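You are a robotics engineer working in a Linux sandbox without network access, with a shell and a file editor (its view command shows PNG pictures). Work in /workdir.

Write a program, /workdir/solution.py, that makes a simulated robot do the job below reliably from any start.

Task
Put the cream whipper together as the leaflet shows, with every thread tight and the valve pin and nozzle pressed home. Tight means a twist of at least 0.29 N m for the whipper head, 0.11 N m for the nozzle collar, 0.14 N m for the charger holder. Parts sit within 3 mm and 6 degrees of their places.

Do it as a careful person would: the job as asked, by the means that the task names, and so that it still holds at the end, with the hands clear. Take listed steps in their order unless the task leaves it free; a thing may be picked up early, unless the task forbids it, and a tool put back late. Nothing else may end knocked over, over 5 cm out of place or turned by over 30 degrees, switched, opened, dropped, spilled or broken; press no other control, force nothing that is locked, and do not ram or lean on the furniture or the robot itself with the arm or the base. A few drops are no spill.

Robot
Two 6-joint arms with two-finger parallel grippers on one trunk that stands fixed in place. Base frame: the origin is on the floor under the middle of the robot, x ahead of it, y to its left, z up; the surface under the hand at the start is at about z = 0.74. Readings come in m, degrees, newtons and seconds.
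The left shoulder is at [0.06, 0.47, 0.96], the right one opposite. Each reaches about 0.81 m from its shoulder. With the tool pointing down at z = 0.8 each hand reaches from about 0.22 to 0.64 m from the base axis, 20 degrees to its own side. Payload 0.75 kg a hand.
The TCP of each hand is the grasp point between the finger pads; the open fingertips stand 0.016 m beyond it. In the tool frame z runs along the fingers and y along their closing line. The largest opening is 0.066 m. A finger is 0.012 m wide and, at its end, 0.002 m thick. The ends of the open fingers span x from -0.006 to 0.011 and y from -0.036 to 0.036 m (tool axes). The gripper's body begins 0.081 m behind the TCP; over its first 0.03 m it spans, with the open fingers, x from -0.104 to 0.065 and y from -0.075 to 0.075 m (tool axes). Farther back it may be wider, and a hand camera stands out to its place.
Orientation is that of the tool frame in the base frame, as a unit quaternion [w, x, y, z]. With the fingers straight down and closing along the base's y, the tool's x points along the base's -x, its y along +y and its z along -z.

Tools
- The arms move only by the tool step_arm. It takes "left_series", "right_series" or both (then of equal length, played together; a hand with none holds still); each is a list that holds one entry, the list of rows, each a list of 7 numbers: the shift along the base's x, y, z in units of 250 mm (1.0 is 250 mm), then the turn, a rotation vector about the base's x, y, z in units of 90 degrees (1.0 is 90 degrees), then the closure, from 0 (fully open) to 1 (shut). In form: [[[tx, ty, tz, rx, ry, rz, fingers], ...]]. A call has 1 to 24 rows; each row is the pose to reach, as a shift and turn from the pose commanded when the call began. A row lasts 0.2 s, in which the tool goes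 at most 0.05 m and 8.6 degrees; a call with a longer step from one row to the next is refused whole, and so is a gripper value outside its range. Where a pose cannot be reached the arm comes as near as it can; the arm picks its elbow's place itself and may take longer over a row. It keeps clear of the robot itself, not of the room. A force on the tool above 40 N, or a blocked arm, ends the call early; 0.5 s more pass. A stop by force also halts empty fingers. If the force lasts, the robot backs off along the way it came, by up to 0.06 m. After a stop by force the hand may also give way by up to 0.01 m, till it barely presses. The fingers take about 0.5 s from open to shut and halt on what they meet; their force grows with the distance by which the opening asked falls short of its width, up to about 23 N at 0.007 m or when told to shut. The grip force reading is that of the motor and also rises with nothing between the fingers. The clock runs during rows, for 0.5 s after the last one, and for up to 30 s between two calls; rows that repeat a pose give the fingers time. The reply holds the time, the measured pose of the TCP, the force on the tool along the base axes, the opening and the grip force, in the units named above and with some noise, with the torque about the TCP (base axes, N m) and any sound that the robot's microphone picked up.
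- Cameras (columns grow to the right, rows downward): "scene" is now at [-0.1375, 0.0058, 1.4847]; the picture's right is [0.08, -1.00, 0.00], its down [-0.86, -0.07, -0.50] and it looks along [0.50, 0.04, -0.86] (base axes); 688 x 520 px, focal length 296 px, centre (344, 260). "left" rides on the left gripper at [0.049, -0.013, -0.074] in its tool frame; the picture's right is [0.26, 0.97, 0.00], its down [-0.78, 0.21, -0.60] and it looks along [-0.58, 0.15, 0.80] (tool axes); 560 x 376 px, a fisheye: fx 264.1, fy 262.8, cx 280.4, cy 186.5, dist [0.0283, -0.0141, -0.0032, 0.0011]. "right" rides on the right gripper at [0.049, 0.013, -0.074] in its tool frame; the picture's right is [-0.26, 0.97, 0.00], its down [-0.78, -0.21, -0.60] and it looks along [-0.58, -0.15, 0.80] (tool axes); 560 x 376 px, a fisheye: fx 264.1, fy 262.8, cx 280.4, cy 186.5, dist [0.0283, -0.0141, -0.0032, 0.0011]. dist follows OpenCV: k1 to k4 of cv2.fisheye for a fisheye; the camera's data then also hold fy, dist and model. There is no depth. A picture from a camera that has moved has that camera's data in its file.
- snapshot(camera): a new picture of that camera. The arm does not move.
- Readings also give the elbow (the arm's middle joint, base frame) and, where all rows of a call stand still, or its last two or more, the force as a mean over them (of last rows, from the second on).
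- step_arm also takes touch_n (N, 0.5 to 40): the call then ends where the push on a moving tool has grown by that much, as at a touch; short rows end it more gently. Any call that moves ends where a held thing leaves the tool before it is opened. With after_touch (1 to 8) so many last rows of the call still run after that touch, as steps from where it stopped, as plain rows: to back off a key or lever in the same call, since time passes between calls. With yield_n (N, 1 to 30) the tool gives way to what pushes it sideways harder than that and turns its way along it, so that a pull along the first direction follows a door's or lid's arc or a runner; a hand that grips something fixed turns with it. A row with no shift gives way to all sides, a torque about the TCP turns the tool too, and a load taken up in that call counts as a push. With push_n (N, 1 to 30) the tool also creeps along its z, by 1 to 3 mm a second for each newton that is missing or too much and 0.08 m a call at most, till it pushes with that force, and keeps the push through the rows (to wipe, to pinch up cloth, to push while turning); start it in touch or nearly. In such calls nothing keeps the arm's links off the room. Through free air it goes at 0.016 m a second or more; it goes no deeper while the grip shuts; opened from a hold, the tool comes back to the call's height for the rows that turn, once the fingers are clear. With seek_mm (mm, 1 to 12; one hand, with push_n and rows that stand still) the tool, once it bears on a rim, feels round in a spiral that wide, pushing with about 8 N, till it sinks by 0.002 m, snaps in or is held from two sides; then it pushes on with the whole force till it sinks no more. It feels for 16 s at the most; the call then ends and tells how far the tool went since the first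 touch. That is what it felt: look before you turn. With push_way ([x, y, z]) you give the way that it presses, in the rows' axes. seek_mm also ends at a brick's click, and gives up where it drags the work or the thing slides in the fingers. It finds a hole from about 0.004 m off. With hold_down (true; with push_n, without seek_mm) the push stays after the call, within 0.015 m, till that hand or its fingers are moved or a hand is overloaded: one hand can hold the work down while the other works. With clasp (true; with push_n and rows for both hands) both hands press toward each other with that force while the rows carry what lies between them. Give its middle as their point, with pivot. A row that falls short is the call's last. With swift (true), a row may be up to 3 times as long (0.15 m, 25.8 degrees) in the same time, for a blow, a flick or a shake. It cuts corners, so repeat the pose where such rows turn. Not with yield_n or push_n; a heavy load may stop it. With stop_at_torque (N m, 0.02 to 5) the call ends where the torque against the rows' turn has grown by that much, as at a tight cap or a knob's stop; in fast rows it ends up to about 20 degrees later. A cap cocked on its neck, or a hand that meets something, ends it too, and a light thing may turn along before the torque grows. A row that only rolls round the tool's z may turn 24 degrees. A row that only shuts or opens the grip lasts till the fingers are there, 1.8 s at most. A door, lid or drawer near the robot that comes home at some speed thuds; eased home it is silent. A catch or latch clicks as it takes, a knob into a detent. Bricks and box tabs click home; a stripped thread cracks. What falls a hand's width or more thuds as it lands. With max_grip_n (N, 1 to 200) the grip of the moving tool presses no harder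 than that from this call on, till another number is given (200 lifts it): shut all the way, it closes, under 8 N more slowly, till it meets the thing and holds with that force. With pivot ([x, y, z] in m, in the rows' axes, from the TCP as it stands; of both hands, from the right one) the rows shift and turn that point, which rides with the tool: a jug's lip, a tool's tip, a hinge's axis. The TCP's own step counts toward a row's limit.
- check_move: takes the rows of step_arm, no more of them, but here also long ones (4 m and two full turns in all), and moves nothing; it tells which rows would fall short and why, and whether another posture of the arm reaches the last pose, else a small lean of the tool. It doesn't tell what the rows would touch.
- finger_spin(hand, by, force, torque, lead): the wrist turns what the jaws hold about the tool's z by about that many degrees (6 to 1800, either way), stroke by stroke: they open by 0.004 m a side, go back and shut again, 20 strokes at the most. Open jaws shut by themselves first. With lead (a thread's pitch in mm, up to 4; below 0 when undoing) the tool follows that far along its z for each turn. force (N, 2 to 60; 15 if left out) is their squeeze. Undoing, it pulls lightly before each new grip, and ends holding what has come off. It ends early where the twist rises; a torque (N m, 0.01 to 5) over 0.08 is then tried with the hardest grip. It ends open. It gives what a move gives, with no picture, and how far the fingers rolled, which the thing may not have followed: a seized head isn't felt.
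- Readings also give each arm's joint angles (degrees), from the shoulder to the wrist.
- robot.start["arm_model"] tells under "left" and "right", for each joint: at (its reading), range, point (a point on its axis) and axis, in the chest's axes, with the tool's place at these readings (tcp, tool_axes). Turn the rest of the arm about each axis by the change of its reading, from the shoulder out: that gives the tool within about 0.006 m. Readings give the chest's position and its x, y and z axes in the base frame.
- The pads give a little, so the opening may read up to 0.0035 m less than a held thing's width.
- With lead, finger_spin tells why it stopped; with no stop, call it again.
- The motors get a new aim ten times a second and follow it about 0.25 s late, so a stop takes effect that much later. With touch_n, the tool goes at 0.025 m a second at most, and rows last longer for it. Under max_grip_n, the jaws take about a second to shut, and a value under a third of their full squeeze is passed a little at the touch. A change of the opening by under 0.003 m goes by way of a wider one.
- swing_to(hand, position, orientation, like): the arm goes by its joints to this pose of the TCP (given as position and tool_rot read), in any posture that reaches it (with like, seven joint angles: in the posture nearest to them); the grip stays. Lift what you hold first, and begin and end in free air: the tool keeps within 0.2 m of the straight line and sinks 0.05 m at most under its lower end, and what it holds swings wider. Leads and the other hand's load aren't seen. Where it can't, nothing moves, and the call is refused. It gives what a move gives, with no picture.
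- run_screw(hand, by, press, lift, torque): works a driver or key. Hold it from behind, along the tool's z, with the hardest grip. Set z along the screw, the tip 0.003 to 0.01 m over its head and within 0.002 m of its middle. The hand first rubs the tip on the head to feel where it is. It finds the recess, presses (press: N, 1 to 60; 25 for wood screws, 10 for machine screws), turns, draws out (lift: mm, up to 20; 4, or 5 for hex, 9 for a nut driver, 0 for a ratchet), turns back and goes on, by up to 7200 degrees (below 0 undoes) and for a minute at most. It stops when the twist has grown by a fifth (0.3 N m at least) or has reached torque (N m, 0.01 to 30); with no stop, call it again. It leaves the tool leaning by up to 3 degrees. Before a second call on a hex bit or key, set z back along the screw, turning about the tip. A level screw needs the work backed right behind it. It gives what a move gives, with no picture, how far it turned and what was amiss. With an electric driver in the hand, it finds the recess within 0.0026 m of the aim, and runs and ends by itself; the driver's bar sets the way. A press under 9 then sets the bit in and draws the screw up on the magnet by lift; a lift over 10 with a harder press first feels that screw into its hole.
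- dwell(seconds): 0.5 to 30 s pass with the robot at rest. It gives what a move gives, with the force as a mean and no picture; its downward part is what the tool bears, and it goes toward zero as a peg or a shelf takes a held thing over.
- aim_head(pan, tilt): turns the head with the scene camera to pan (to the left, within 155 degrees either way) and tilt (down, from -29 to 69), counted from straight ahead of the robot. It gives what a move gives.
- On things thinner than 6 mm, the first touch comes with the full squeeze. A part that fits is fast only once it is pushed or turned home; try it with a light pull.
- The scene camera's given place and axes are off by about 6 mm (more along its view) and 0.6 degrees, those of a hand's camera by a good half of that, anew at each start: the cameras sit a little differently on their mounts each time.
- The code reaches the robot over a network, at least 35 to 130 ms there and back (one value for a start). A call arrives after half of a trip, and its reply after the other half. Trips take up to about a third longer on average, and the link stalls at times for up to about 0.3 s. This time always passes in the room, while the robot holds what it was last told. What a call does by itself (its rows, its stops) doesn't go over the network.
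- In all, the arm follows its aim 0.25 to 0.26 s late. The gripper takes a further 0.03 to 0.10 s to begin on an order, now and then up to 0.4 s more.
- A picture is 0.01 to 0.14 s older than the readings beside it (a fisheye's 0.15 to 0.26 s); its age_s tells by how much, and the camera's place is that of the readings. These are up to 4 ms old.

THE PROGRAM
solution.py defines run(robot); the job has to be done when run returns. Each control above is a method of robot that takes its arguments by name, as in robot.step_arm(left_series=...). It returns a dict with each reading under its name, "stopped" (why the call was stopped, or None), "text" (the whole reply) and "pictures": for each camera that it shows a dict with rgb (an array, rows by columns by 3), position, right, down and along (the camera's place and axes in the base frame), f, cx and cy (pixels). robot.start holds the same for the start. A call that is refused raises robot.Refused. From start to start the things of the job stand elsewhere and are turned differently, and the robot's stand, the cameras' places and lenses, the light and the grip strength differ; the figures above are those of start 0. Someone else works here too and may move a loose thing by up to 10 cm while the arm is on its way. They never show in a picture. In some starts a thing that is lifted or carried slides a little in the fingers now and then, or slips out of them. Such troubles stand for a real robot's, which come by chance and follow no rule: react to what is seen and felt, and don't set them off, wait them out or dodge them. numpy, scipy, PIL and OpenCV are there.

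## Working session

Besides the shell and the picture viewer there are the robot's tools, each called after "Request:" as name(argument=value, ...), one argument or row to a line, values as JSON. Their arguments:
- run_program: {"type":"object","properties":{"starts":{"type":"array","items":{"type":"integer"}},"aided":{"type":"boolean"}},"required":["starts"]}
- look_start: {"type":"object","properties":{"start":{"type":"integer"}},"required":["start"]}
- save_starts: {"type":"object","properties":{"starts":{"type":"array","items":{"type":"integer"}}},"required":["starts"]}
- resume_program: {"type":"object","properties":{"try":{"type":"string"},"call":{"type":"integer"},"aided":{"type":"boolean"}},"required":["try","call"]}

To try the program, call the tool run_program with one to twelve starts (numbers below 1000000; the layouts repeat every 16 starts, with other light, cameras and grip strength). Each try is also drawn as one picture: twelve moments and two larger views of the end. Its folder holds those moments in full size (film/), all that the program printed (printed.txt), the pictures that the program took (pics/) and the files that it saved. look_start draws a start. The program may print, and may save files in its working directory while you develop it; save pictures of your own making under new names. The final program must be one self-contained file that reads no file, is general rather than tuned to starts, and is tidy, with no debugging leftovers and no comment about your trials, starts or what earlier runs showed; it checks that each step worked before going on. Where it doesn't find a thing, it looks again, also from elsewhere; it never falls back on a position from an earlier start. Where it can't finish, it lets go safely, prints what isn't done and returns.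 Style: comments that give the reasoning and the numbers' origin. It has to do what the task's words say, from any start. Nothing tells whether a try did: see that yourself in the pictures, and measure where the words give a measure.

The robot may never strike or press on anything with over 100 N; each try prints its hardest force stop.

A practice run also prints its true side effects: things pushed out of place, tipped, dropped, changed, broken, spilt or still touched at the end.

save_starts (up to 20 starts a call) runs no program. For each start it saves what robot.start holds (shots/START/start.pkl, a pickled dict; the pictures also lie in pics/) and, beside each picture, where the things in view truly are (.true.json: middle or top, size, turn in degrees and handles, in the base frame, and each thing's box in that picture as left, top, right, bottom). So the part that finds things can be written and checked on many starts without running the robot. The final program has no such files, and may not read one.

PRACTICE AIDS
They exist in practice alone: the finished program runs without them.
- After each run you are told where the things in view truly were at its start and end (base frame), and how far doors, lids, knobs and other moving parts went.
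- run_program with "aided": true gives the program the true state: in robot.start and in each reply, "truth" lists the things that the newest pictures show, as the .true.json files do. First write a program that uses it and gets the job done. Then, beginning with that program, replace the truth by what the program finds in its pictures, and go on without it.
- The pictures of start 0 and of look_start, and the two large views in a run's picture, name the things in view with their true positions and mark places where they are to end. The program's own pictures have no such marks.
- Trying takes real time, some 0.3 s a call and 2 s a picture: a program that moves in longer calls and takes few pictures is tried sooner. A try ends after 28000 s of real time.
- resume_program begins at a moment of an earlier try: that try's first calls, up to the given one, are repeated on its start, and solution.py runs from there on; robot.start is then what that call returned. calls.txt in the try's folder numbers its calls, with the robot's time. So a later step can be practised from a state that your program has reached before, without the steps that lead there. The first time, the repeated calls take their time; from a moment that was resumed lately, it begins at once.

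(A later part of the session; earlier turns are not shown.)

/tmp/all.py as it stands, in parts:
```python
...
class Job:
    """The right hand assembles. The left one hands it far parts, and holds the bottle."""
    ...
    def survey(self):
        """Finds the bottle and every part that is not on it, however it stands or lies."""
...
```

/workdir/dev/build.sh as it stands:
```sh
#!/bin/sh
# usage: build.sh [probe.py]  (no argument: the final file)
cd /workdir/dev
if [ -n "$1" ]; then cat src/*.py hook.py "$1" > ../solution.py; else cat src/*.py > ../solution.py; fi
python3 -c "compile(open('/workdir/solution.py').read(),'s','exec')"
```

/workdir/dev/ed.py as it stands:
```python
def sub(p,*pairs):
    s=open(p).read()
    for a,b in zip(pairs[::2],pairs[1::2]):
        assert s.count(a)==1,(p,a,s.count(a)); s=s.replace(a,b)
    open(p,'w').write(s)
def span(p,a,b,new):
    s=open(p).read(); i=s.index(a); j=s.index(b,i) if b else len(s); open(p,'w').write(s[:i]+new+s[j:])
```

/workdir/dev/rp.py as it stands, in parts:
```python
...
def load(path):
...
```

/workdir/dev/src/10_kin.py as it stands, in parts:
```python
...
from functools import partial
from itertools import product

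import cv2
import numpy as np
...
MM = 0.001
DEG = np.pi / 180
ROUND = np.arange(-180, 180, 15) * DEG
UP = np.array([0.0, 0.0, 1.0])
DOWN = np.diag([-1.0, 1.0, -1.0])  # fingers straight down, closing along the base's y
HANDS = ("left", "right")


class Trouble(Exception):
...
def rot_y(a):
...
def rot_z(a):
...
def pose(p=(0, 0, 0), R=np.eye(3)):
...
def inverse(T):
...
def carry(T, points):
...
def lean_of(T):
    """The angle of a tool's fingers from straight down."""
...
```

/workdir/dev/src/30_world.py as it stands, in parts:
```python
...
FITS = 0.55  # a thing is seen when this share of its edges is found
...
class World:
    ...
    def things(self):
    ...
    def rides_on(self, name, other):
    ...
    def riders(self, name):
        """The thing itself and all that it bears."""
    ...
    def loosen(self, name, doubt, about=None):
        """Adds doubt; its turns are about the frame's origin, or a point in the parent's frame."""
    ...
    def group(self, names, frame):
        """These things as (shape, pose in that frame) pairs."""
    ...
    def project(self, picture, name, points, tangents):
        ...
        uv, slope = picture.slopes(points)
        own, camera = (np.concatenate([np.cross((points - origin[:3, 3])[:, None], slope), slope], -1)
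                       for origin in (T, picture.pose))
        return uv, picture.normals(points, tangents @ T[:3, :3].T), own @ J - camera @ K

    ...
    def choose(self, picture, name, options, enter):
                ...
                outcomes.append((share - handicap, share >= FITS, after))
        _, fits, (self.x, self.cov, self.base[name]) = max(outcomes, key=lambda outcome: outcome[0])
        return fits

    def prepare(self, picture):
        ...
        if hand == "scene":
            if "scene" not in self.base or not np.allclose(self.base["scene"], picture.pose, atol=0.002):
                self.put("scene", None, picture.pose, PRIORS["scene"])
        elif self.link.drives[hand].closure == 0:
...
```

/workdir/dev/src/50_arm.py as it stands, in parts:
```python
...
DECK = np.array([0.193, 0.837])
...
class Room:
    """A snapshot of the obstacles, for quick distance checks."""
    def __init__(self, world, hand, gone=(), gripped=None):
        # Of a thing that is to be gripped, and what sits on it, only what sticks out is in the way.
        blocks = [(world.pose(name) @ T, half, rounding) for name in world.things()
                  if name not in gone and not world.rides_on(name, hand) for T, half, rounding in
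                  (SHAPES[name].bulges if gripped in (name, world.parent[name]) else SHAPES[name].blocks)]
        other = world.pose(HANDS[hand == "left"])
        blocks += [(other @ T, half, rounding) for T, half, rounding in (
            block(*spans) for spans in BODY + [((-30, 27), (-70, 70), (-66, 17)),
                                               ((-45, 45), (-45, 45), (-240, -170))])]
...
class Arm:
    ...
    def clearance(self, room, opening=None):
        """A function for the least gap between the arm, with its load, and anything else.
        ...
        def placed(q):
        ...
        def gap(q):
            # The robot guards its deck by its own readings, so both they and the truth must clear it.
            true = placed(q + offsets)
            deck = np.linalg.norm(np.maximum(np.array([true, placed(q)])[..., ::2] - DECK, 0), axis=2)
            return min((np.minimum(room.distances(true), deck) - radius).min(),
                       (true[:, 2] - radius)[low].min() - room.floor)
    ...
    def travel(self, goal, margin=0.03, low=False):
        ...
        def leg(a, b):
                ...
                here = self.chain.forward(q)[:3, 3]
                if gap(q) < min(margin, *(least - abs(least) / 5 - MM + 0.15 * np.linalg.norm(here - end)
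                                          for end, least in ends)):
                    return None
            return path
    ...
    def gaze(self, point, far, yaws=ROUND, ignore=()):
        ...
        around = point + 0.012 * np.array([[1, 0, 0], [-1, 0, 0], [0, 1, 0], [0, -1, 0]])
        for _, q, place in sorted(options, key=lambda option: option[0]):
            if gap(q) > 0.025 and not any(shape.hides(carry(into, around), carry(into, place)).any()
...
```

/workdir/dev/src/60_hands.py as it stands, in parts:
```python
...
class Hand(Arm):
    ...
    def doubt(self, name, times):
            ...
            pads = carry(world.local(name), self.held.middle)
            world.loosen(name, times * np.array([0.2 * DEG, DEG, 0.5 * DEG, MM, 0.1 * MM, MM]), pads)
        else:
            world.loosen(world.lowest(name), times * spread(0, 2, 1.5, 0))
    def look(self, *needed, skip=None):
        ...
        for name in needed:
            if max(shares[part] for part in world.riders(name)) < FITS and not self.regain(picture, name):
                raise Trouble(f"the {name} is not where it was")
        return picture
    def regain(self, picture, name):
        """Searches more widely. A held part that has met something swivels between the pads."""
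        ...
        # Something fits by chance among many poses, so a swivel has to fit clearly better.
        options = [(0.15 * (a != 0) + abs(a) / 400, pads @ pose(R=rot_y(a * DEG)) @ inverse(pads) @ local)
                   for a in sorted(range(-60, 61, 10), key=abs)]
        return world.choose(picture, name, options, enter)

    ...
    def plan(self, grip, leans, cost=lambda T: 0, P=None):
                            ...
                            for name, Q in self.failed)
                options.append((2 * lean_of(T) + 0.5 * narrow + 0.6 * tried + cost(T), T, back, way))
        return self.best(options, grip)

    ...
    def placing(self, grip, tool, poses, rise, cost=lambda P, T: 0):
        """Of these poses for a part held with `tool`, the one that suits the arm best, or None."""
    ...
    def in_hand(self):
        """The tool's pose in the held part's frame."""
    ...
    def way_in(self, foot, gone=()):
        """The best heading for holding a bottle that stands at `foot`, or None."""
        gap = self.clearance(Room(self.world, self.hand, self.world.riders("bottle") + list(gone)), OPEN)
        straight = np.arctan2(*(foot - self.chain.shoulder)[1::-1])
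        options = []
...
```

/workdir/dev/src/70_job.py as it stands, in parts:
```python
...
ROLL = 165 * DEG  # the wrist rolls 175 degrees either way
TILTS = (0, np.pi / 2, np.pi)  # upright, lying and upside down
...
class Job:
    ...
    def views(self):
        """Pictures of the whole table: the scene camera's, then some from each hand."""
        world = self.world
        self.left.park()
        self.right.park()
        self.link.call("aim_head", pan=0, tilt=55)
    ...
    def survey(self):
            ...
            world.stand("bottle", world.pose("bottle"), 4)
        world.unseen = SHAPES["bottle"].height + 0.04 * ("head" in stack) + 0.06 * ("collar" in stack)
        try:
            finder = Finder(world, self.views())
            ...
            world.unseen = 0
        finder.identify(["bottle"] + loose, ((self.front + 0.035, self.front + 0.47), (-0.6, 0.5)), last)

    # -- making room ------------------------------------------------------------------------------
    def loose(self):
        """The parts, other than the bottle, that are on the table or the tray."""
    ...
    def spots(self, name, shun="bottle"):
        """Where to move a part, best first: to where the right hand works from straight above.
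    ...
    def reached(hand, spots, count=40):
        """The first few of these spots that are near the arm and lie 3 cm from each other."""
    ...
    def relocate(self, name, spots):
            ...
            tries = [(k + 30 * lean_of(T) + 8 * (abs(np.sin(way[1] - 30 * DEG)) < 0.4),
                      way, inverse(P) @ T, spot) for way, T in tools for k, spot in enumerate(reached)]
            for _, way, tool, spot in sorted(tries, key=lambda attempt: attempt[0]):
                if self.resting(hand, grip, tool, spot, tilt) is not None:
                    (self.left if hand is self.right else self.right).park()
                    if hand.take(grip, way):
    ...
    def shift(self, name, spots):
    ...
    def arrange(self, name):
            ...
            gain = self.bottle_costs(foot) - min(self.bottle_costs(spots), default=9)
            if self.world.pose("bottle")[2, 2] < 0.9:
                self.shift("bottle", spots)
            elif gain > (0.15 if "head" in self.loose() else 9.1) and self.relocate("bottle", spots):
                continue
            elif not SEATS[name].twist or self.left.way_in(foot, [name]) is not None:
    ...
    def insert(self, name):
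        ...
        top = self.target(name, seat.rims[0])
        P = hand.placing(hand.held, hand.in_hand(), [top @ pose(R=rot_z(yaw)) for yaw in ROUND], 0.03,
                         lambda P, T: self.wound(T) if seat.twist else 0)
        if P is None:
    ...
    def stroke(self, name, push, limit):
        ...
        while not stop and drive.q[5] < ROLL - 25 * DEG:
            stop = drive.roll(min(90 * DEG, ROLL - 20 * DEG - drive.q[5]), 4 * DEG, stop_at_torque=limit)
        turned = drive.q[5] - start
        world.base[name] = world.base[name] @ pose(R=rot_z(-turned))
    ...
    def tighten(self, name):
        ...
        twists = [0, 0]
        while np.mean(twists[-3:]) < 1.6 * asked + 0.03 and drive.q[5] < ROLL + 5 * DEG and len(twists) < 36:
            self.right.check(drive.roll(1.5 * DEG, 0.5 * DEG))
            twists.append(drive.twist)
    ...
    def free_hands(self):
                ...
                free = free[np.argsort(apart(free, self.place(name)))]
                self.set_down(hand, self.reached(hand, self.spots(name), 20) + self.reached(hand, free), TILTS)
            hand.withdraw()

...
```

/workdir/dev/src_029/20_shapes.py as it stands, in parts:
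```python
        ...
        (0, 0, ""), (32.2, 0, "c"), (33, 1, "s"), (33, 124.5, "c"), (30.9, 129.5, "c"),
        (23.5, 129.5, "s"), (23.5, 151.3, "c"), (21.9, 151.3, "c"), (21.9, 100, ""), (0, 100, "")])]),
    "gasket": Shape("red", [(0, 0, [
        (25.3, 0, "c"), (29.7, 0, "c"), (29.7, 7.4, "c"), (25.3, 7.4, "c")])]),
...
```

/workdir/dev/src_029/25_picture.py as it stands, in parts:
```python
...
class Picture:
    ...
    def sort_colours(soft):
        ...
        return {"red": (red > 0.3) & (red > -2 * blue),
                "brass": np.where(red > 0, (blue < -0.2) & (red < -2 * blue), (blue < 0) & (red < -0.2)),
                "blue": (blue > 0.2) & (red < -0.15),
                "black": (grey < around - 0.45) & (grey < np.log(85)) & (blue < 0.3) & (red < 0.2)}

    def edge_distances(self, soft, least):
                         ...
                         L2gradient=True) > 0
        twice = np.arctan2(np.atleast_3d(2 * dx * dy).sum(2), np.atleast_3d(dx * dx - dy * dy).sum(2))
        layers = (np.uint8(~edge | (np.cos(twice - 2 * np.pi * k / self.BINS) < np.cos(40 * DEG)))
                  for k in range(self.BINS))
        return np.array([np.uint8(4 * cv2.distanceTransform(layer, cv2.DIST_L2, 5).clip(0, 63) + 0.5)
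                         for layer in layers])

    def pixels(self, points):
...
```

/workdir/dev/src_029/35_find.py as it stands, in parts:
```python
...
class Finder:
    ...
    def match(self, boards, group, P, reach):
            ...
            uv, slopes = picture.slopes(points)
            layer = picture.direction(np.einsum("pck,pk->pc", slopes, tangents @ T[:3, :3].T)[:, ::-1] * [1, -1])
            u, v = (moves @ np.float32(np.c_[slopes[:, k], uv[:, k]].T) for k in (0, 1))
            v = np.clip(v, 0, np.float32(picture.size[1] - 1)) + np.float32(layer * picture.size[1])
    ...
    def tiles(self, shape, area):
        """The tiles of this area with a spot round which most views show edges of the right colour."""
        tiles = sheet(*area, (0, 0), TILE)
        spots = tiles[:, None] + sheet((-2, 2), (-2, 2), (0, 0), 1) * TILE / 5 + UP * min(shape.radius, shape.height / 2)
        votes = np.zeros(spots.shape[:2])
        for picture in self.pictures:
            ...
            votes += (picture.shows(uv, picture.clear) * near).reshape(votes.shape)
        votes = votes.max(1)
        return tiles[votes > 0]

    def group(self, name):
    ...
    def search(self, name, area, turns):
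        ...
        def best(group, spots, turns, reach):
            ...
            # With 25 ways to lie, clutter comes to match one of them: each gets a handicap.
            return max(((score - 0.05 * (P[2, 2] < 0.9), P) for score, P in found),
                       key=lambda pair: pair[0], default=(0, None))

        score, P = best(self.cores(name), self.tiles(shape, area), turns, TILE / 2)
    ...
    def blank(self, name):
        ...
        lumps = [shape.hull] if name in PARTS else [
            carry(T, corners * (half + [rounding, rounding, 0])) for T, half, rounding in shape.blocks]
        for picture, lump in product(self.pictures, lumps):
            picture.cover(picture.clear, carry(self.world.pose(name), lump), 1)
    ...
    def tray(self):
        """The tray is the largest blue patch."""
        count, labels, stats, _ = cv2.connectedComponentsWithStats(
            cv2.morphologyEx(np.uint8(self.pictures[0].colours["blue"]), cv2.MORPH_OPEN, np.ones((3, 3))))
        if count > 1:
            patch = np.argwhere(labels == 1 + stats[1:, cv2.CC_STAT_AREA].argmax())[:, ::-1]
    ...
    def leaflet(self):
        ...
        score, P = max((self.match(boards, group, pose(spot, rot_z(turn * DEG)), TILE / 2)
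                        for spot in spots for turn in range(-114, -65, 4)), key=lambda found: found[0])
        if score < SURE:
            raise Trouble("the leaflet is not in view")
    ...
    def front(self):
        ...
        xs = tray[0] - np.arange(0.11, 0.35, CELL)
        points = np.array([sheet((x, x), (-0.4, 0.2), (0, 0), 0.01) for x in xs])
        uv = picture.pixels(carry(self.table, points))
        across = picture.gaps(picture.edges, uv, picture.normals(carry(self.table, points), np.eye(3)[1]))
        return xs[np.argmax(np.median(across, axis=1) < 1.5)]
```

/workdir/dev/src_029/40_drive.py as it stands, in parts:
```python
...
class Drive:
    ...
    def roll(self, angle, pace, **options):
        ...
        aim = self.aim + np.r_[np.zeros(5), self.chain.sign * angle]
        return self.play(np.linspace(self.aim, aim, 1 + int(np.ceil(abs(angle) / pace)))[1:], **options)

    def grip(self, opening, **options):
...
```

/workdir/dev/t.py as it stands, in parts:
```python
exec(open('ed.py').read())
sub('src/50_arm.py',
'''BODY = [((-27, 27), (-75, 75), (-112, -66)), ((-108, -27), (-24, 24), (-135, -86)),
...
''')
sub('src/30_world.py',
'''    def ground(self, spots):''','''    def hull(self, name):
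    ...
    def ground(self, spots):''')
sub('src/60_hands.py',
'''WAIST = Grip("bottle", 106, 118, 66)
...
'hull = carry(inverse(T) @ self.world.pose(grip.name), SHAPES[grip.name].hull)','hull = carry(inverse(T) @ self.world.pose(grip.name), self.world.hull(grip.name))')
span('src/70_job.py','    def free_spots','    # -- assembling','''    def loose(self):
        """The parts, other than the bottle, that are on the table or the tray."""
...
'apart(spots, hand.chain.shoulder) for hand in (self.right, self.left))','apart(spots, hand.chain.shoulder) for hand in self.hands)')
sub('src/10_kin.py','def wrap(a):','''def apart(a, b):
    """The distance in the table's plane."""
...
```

```bash
cd /workdir/dev; export OMP_NUM_THREADS=1 OPENBLAS_NUM_THREADS=1; cp -r src src_pre_tidy; cat > /tmp/e3.py <<'E'
from ed import *
s=open('src/10_kin.py').read()
open('src/10_kin.py','w').write('''"""Puts a cream whipper together with two soft arms and no force sensor.

The arms are off by several millimetres and degrees, while the fits have about 1 mm of play. So
all fine work goes by the hand cameras: known shapes are matched to each picture, which tells both
where the parts are and how the arm errs. The right hand assembles, in the leaflet's order. The
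left one hands it the far parts and holds the bottle against the twist of the threads. A step that
fails is tried again after a new look round.

From the bottom up: geometry, shapes, pictures, the state of the world, searching, the joints,
moving an arm, a hand's skills, the job.
"""

'''+s.rstrip('\n')+'\n')
sub('src/20_shapes.py',
'''(23.5, 129.5, "s"), (23.5, 151.3, "c"), (21.9, 151.3, "c"), (21.9, 100, ""), (0, 100, "")])]),''',
'''(23.5, 129.5, "s"), (23.5, 151.3, "c"), (21.9, 151.3, "c"), (21.9, 100, ""),
        (0, 100, "")])]),''')
sub('src/25_picture.py',
'''                "brass": np.where(red > 0, (blue < -0.2) & (red < -2 * blue), (blue < 0) & (red < -0.2)),
''','''                "brass": np.where(red > 0, (blue < -0.2) & (red < -2 * blue),
                                  (blue < 0) & (red < -0.2)),
''',
'''        twice = np.arctan2(np.atleast_3d(2 * dx * dy).sum(2), np.atleast_3d(dx * dx - dy * dy).sum(2))
''','''        dx, dy = np.atleast_3d(dx, dy)
        twice = np.arctan2((2 * dx * dy).sum(2), (dx * dx - dy * dy).sum(2))
''',
'''        return np.array([np.uint8(4 * cv2.distanceTransform(layer, cv2.DIST_L2, 5).clip(0, 63) + 0.5)
                         for layer in layers])
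''','''        distances = (cv2.distanceTransform(layer, cv2.DIST_L2, 5) for layer in layers)
        return np.array([np.uint8(4 * distance.clip(0, 63) + 0.5) for distance in distances])
''')
sub('src/30_world.py',
'''        own, camera = (np.concatenate([np.cross((points - origin[:3, 3])[:, None], slope), slope], -1)
                       for origin in (T, picture.pose))
''','''        own, camera = (np.dstack([np.cross((points - origin[:3, 3])[:, None], slope), slope])
                       for origin in (T, picture.pose))
''',
'''            if "scene" not in self.base or not np.allclose(self.base["scene"], picture.pose, atol=0.002):
''','''            if not np.allclose(self.base.get("scene", 0), picture.pose, atol=0.002):
''')
sub('src/35_find.py',
'''            layer = picture.direction(np.einsum("pck,pk->pc", slopes, tangents @ T[:3, :3].T)[:, ::-1] * [1, -1])
''','''            along = np.einsum("pck,pk->pc", slopes, tangents @ T[:3, :3].T)
            layer = picture.direction(along[:, ::-1] * [1, -1])
''',
'"""The tiles of this area with a spot round which most views show edges of the right colour."""',
'"""The area\'s tiles with a spot round which most views show edges of the right colour."""',
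'''        spots = tiles[:, None] + sheet((-2, 2), (-2, 2), (0, 0), 1) * TILE / 5 + UP * min(shape.radius, shape.height / 2)
''','''        spots = (tiles[:, None] + sheet((-2, 2), (-2, 2), (0, 0), 1) * TILE / 5
                 + UP * min(shape.radius, shape.height / 2))
''',
'''        votes = votes.max(1)
        return tiles[votes > 0]
''','''        return tiles[votes.max(1) > 0]
''',
'''        world = self.world
        return world.group(world.riders(name), name) if name in world.parent else [(SHAPES[name], pose())]
''','''        if name in self.world.parent:
            return self.world.group(self.world.riders(name), name)
        return [(SHAPES[name], pose())]
''',
'''            carry(T, corners * (half + [rounding, rounding, 0])) for T, half, rounding in shape.blocks]
''','''            carry(T, corners * (half + [more, more, 0])) for T, half, more in shape.blocks]
''',
'''        count, labels, stats, _ = cv2.connectedComponentsWithStats(
            cv2.morphologyEx(np.uint8(self.pictures[0].colours["blue"]), cv2.MORPH_OPEN, np.ones((3, 3))))
''','''        blue = np.uint8(self.pictures[0].colours["blue"])
        count, labels, stats, _ = cv2.connectedComponentsWithStats(
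            cv2.morphologyEx(blue, cv2.MORPH_OPEN, np.ones((3, 3))))
''',
'''                        for spot in spots for turn in range(-114, -65, 4)), key=lambda found: found[0])
''','''                        for spot in spots for turn in range(-114, -65, 4)), key=first)
''',
'''            return max(((score - 0.05 * (P[2, 2] < 0.9), P) for score, P in found),
                       key=lambda pair: pair[0], default=(0, None))
''','''            return max(((score - 0.05 * (P[2, 2] < 0.9), P) for score, P in found),
                       key=first, default=(0, None))
''',
'''        points = np.array([sheet((x, x), (-0.4, 0.2), (0, 0), 0.01) for x in xs])
        uv = picture.pixels(carry(self.table, points))
        across = picture.gaps(picture.edges, uv, picture.normals(carry(self.table, points), np.eye(3)[1]))
''','''        points = carry(self.table, [sheet((x, x), (-0.4, 0.2), (0, 0), 0.01) for x in xs])
        across = picture.gaps(picture.edges, picture.pixels(points),
                              picture.normals(points, np.eye(3)[1]))
''')
sub('src/10_kin.py','from itertools import product\n','from itertools import product\nfrom operator import itemgetter\n',
'HANDS = ("left", "right")\n','HANDS = ("left", "right")\nfirst = itemgetter(0)  # to sort (cost, ...) tuples by\n')
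sub('src/30_world.py','max(outcomes, key=lambda outcome: outcome[0])','max(outcomes, key=first)')
sub('src/40_drive.py',
'''        return self.play(np.linspace(self.aim, aim, 1 + int(np.ceil(abs(angle) / pace)))[1:], **options)
''','''        rows = int(np.ceil(abs(angle) / pace))
        return self.play(np.linspace(self.aim, aim, 1 + rows)[1:], **options)
''')
sub('src/50_arm.py',
'''        blocks = [(world.pose(name) @ T, half, rounding) for name in world.things()
                  if name not in gone and not world.rides_on(name, hand) for T, half, rounding in
                  (SHAPES[name].bulges if gripped in (name, world.parent[name]) else SHAPES[name].blocks)]
''','''        blocks = [(world.pose(name) @ T, half, rounding) for name in world.things()
                  if name not in gone and not world.rides_on(name, hand)
                  for T, half, rounding in (SHAPES[name].bulges
                                            if gripped in (name, world.parent[name])
                                            else SHAPES[name].blocks)]
''',
'''            # The robot guards its deck by its own readings, so both they and the truth must clear it.
''','''            # The robot guards its deck by its readings, so both they and the truth must clear it.
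''',
'''            deck = np.linalg.norm(np.maximum(np.array([true, placed(q)])[..., ::2] - DECK, 0), axis=2)
''','''            beyond = np.array([true, placed(q)])[..., ::2] - DECK
            deck = np.linalg.norm(np.maximum(beyond, 0), axis=2)
''',
'''                if gap(q) < min(margin, *(least - abs(least) / 5 - MM + 0.15 * np.linalg.norm(here - end)
                                          for end, least in ends)):
''','''                tight = (least - abs(least) / 5 - MM + 0.15 * np.linalg.norm(here - end)
                         for end, least in ends)
                if gap(q) < min(margin, *tight):
''',
'sorted(options, key=lambda option: option[0])','sorted(options, key=first)')
sub('src/60_hands.py',
'''            world.loosen(name, times * np.array([0.2 * DEG, DEG, 0.5 * DEG, MM, 0.1 * MM, MM]), pads)
''','''            play = np.array([0.2 * DEG, DEG, 0.5 * DEG, MM, 0.1 * MM, MM])
            world.loosen(name, times * play, pads)
''',
'''            if max(shares[part] for part in world.riders(name)) < FITS and not self.regain(picture, name):
''','''            seen = max(shares[part] for part in world.riders(name)) >= FITS
            if not (seen or self.regain(picture, name)):
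''',
'''        options = [(0.15 * (a != 0) + abs(a) / 400, pads @ pose(R=rot_y(a * DEG)) @ inverse(pads) @ local)
''','''        options = [(0.15 * (a != 0) + abs(a) / 400,
                    pads @ pose(R=rot_y(a * DEG)) @ inverse(pads) @ local)
''',
'''                options.append((2 * lean_of(T) + 0.5 * narrow + 0.6 * tried + cost(T), T, back, way))
''','''                price = 2 * lean_of(T) + 0.5 * narrow + 0.6 * tried + cost(T)
                options.append((price, T, back, way))
''',
'''        gap = self.clearance(Room(self.world, self.hand, self.world.riders("bottle") + list(gone)), OPEN)
''','''        room = Room(self.world, self.hand, [*self.world.riders("bottle"), *gone])
        gap = self.clearance(room, OPEN)
''',
'sorted(options, key=lambda option: option[0])','sorted(options, key=first)')
sub('src/70_job.py',
'''        world.unseen = SHAPES["bottle"].height + 0.04 * ("head" in stack) + 0.06 * ("collar" in stack)
''','''        # The head makes the bottle 4 cm taller, and all that follows it another 6.
        world.unseen = (SHAPES["bottle"].height + 0.04 * ("head" in stack)
                        + 0.06 * ("collar" in stack))
''',
'''        finder.identify(["bottle"] + loose, ((self.front + 0.035, self.front + 0.47), (-0.6, 0.5)), last)
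''','''        within_reach = (self.front + 0.035, self.front + 0.47), (-0.6, 0.5)
        finder.identify(["bottle"] + loose, within_reach, last)
''',
'''                      way, inverse(P) @ T, spot) for way, T in tools for k, spot in enumerate(reached)]
            for _, way, tool, spot in sorted(tries, key=lambda attempt: attempt[0]):
''','''                      way, inverse(P) @ T, spot)
                     for way, T in tools for k, spot in enumerate(reached)]
            for _, way, tool, spot in sorted(tries, key=first):
''',
'''            if self.world.pose("bottle")[2, 2] < 0.9:
                self.shift("bottle", spots)
            elif gain > (0.15 if "head" in self.loose() else 9.1) and self.relocate("bottle", spots):
''','''            worth = 0.15 if "head" in self.loose() else 9.1
            if self.world.pose("bottle")[2, 2] < 0.9:
                self.shift("bottle", spots)
            elif gain > worth and self.relocate("bottle", spots):
''',
'''        P = hand.placing(hand.held, hand.in_hand(), [top @ pose(R=rot_z(yaw)) for yaw in ROUND], 0.03,
''','''        poses = [top @ pose(R=rot_z(yaw)) for yaw in ROUND]
        P = hand.placing(hand.held, hand.in_hand(), poses, 0.03,
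''',
'''            stop = drive.roll(min(90 * DEG, ROLL - 20 * DEG - drive.q[5]), 4 * DEG, stop_at_torque=limit)
''','''            angle = min(90 * DEG, ROLL - 20 * DEG - drive.q[5])
            stop = drive.roll(angle, 4 * DEG, stop_at_torque=limit)
''',
'''        while np.mean(twists[-3:]) < 1.6 * asked + 0.03 and drive.q[5] < ROLL + 5 * DEG and len(twists) < 36:
''','''        while (np.mean(twists[-3:]) < 1.6 * asked + 0.03 and drive.q[5] < ROLL + 5 * DEG
               and len(twists) < 36):
''',
'''                self.set_down(hand, self.reached(hand, self.spots(name), 20) + self.reached(hand, free), TILTS)
''','''                spots = self.reached(hand, self.spots(name), 20) + self.reached(hand, free)
                self.set_down(hand, spots, TILTS)
''')
E
PYTHONPATH=. python3 /tmp/e3.py; awk 'length>100{print FILENAME":"FNR": "$0}' src/*.py; grep -n "\bfirst\b" src/*.py | grep -v '#\|"""' | cut -c1-130; ./build.sh e0.py; cat x1.py | head -20; grep -h "tighten" ../runs/029_*/notes.txt | cut -c1-260 | head -40
```

```text
src/25_picture.py:88:    def at(self, layer, uv, *first):
src/25_picture.py:91:        return layer[(*first, v, u)]
src/30_world.py:241:        _, fits, (self.x, self.cov, self.base[name]) = max(outcomes, key=first)
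src/35_find.py:102:                       key=first, default=(0, None))
src/35_find.py:165:                        for spot in spots for turn in range(-114, -65, 4)), key=first)
src/50_arm.py:233:        for _, q, place in sorted(options, key=first):
src/60_hands.py:122:        for cost, T, back, tag in sorted(options, key=first):
src/60_hands.py:270:        Every joint that moves adds some 0.6 mm of chance. So the base and the wrist first take
src/70_job.py:197:            for _, way, tool, spot in sorted(tries, key=first):
src/70_job.py:426:        The left one goes first, so that the right one still steadies the bottle.
# replay examine() on logged pictures
exec(open('/workdir/dev/dbg.py').read())
import re
for s in sys.argv[2:]:
    run='%s_start%s'%(sys.argv[1],s); D=load('/workdir/runs/'+run); seen=set()
    for l in open('/workdir/runs/%s/notes.txt'%run):
        m=re.match(r'(\d+) .*choose \w+ \[.*?\] (\w+) est.* true\[(.*?)\] t(\d+)',l)
        if not m or m[1] in seen or m[2] not in ('pin','gasket','nozzle'): continue
        seen.add(m[1]); n=int(m[1]); name=m[2]
        _,J,W,p=at(run,n,D)
        if W.parent[name]!='table': continue
        H=J.left if p.camera=='left' else J.right; H.snapshot=lambda:p
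        t0=np.arccos(np.clip(W.pose(name)[2,2],-1,1))/DEG; FS=[]; f=W.fit
        def fit(pp,nn):
            r=f(pp,nn); nn==name and FS.append(r); return r
        W.fit=fit
        try: r=H.examine(name)
        except Trouble as e: r='T'
        t1=np.arccos(np.clip(W.pose(name)[2,2],-1,1))/DEG
        bad=abs(t1-int(m[4])%180)>20
335 129s 28m   tighten True 77:-0.00 77:0.23 77:0.43 78:0.43 80:0.51 81:0.54 81:0.11
308 143s 28m   tighten True 57:-0.12 57:0.06 57:0.31 57:0.50 58:0.57 59:0.61 59:0.03
321 142s 26m   tighten True 86:-0.02 86:0.20 86:0.38 87:0.42 88:0.50 89:0.53 91:0.62 91:-0.00
492 170s 40m   tighten True -8:-0.03 -7:0.22 -7:0.21 -5:0.22 -5:0.03
687 192s 59m   tighten True 39:0.05 40:0.15 41:0.18 42:0.21 44:0.23 45:0.24 47:0.25 48:0.22 49:0.28 51:0.30 51:0.02
362 151s 29m   tighten True 87:0.10 87:0.32 88:0.36 90:0.39 91:0.41 93:0.41 93:0.49 95:0.47 96:0.55 96:0.01
628 226s 48m   tighten True -31:0.07 -31:0.21 -29:0.23 -28:0.26 -28:-0.01
811 256s 66m   tighten True 27:0.05 28:0.21 30:0.21 31:0.23 33:0.23 34:0.24 35:0.28 37:0.28 37:0.01
381 140s 31m   tighten True -158:0.05 -158:0.25 -158:0.50 -157:0.49 -156:0.57 -155:0.03
628 189s 49m   tighten True -9:0.09 -8:0.23 -7:0.19 -5:0.26 -5:0.02
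876 220s 71m   tighten True 46:0.06 46:0.21 48:0.21 49:0.18 51:0.22 52:0.21 54:0.16 55:0.13 57:0.16 59:0.07 61:0.10 62:0.08 63:0.05 65:0.05 67:0.00 69:0.00 70:0.02 71:0.07 72:0.14 73:0.23 75:0.20 76:0.23 77:0.21 79:0.20 80:0.29 82:0.30 82:0.02
289 103s 26m   tighten True 86:-0.06 86:0.18 86:0.35 87:0.50 88:0.58 89:0.61 89:0.06
478 133s 39m   tighten True -15:0.17 -14:0.23 -13:0.25 -13:-0.01
643 157s 57m   tighten True 28:0.06 29:0.19 30:0.20 31:0.21 33:0.23 34:0.27 36:0.32 36:-0.08
316 108s 25m   tighten True -131:0.00 -131:0.22 -130:0.34 -129:0.44 -127:0.37 -126:0.42 -125:0.50 -123:0.57 -123:-0.01
516 142s 39m   tighten True -15:0.08 -14:0.20 -13:0.22 -11:0.20 -10:0.21 -10:0.06
701 170s 56m   tighten True 49:0.01 49:0.22 50:0.29 51:0.26 51:0.09
318 125s 25m   tighten True 122:-0.06 122:0.15 122:0.36 123:0.46 125:0.50 126:0.45 129:0.24 131:0.21 132:0.21 133:0.27 134:0.45 135:0.49 136:0.51 138:0.53 137:0.06
462 152s 38m   tighten True -21:0.05 -20:0.23 -19:0.18 -17:0.25 -17:0.03
665 175s 59m   tighten True 32:0.07 32:0.21 34:0.23 35:0.25 37:0.23 38:0.24 40:0.23 41:0.24 43:0.23 44:0.23 46:0.17 47:0.18 49:0.14 50:0.12 52:0.09 54:0.07 56:-0.06 58:-0.00 58:0.08 60:0.05 61:0.13 62:0.24 63:0.27 65:0.22 66:0.29 66:0.00
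315 129s 27m   tighten True 75:-0.12 75:0.08 75:0.29 76:0.51 77:0.57 78:0.63 78:0.01
613 197s 47m   tighten True -15:0.08 -14:0.16 -13:0.25 -11:0.21 -10:0.24 -10:0.00
774 218s 65m   tighten True 14:0.10 15:0.18 16:0.23 18:0.26 19:0.26 20:0.28 20:0.01
328 122s 26m   tighten True 86:0.05 86:0.19 86:0.45 87:0.53 88:0.59 88:-0.01
533 156s 41m   tighten True -7:0.12 -6:0.17 -5:0.23 -3:0.25 -3:0.07
775 184s 63m   tighten True 87:0.06 87:0.25 89:0.21 91:0.23 92:0.23 93:0.26 95:0.24 96:0.25 98:0.23 99:0.23 101:0.20 103:0.18 104:0.13 106:0.15 107:0.14 109:0.08 110:0.09 112:0.07 115:-0.01 115:0.03 117:0.08 118:0.13 120:0.16 121:0.23 121:0.26 123:0.27 124:0.2
```

```bash
cd /workdir/dev; export OMP_NUM_THREADS=1 OPENBLAS_NUM_THREADS=1; PYTHONPATH=. python3 -c "
from ed import *
sub('src/25_picture.py','def at(self, layer, uv, *first):','def at(self, layer, uv, *index):','layer[(*first, v, u)]','layer[(*index, v, u)]')"; python3 x1.py 029 66 | tail -4; cat sv.py | head -40
```

```text
66 75 gasket was 0 now 0 true 0 True [0.9] 1 0.90 
66 78 gasket was 0 now 0 true 0 True [0.86] 1 0.86 
66 304 pin was 0 now 0 true 0 True [0.78 0.77 0.58] 26 0.78 
66 496 nozzle was 0 now 0 true 0 True [0.97] 1 0.97 
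# offline: survey pictures of a run, with the state at identify()
exec(open('/workdir/dev/rp.py').read())
def restore(W,st):
    W.x,W.cov,W.base,W.parent,W.last=st['x'].copy(),st['cov'].astype(float),dict(st['base']),dict(st['parent']),dict(st['last'])
def survey(path,k=0):
    D=load(path); S=D['extra']['surveys'][k]; W,G=replay(D); pics=[]
    for p in G:
        i=[j for j,e in enumerate(D['log']) if e is p.e][0]
        if i>=S['n']: break
        restore(W,p.e['world']); W.prepare(p); pics.append(p)
    pics=pics[-len(S['poses']):]
    restore(W,S['world'])
    for p,T in zip(pics,S['poses']): p.pose=T
    return D,S,W,pics
def truepose(D,k):
    t=D['truth'][k]
    if t['tilt']>45:
        return None
    return tpose(k,t)
def setup_truth(D,W):
    Tt=tpose('tray',D['truth']['tray']); Te=W.local('tray')
    if abs(wrap(yaw_of(Tt)-yaw_of(Te)))>np.pi/2: Tt=Tt@pose(R=rot_z(np.pi))
    C=Te@inverse(Tt); out={}
    for k in PARTS:
        t=D['truth'][k]
        if t['tilt']>45: 
            out[k]=C@SHAPES[k].resting(np.r_[t['centre'][:2],t['foot_top_z'][0]-TABLE_Z],rot_z(t['yaw']*DEG-np.pi/2)@rot_y(np.pi/2))
        else: out[k]=C@tpose(k,t)
    return out
def edgeview(W,p,TP):
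    im=(255*(p.rgb/255.)**.8).astype(np.uint8); im[p.clear==0]//=3
    im[p.edges.min(0)==0]=(255,0,255)
    im=cv2.resize(im,None,fx=1.5,fy=1.5,interpolation=cv2.INTER_NEAREST)
    for n,P in TP.items():
        T=W.pose('table')@P; g=[(SHAPES[n],pose())]
        pts,_=visible_edges(g,g,carry(inverse(T),p.pose[:3,3]),p.focal[0])
        for uv in p.pixels(carry(T,pts)):
            if abs(uv).max()<2000: cv2.circle(im,tuple(np.round(((uv+.5)*1.5-.5)*4).astype(int)),4,(0,255,0),-1,cv2.LINE_AA,2)
    return im
def resurvey(path):
```

```bash
cd /workdir/dev; export OMP_NUM_THREADS=1 OPENBLAS_NUM_THREADS=1; cat > fake.py <<'E'
# first survey of a run, with the logged replies played back
exec(open('/workdir/dev/dbg.py').read())
D=load('/workdir/runs/'+sys.argv[1]); L=D['log']
class Fake:
    Refused=KeyError; start=D['start']; k=0
    def __getattr__(s,tool):
        def f(**a):
            if tool=='step_arm':
                h='left' if 'left_series' in a else 'right'
                while L[s.k]['tool']=='step_arm' and h+'_series' in L[s.k]['a']: s.k+=1
                return [e['r'] for e in L[:s.k] if 'left_position' in e['r']][-1] if s.k else dict(s.start,stopped=None,text='')
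            while L[s.k]['tool']!=tool: s.k+=1
            s.k+=1; return L[s.k-1]['r']
        return f
J=Job(Fake()); J.survey()
for n in J.world.things(): print(n,(J.world.pose(n)[:3,3]*1000).round(),np.array(D['truth'][n]['centre'])*1000)
E
python3 fake.py 029_start66; cp -r src src_030; ./build.sh e0.py
```

```text
tray [463.  30. 739.] [460.  30. 749.]
leaflet [ 735. -226.  734.] [ 714. -222.  873.]
bottle [ 455. -286.  739.] [ 453. -290.  816.]
gasket [422. 108. 743.] [420. 110. 748.]
sieve [521. 108. 743.] [518. 109. 760.]
head [ 521. -176.  739.] [ 521. -178.  762.]
pin [297.  31. 739.] [295.  31. 751.]
collar [303.  76. 739.] [299.  77. 760.]
nozzle [ 333. -247.  739.] [ 328. -250.  755.]
holder [ 443. -167.  739.] [ 439. -166.  783.]
```

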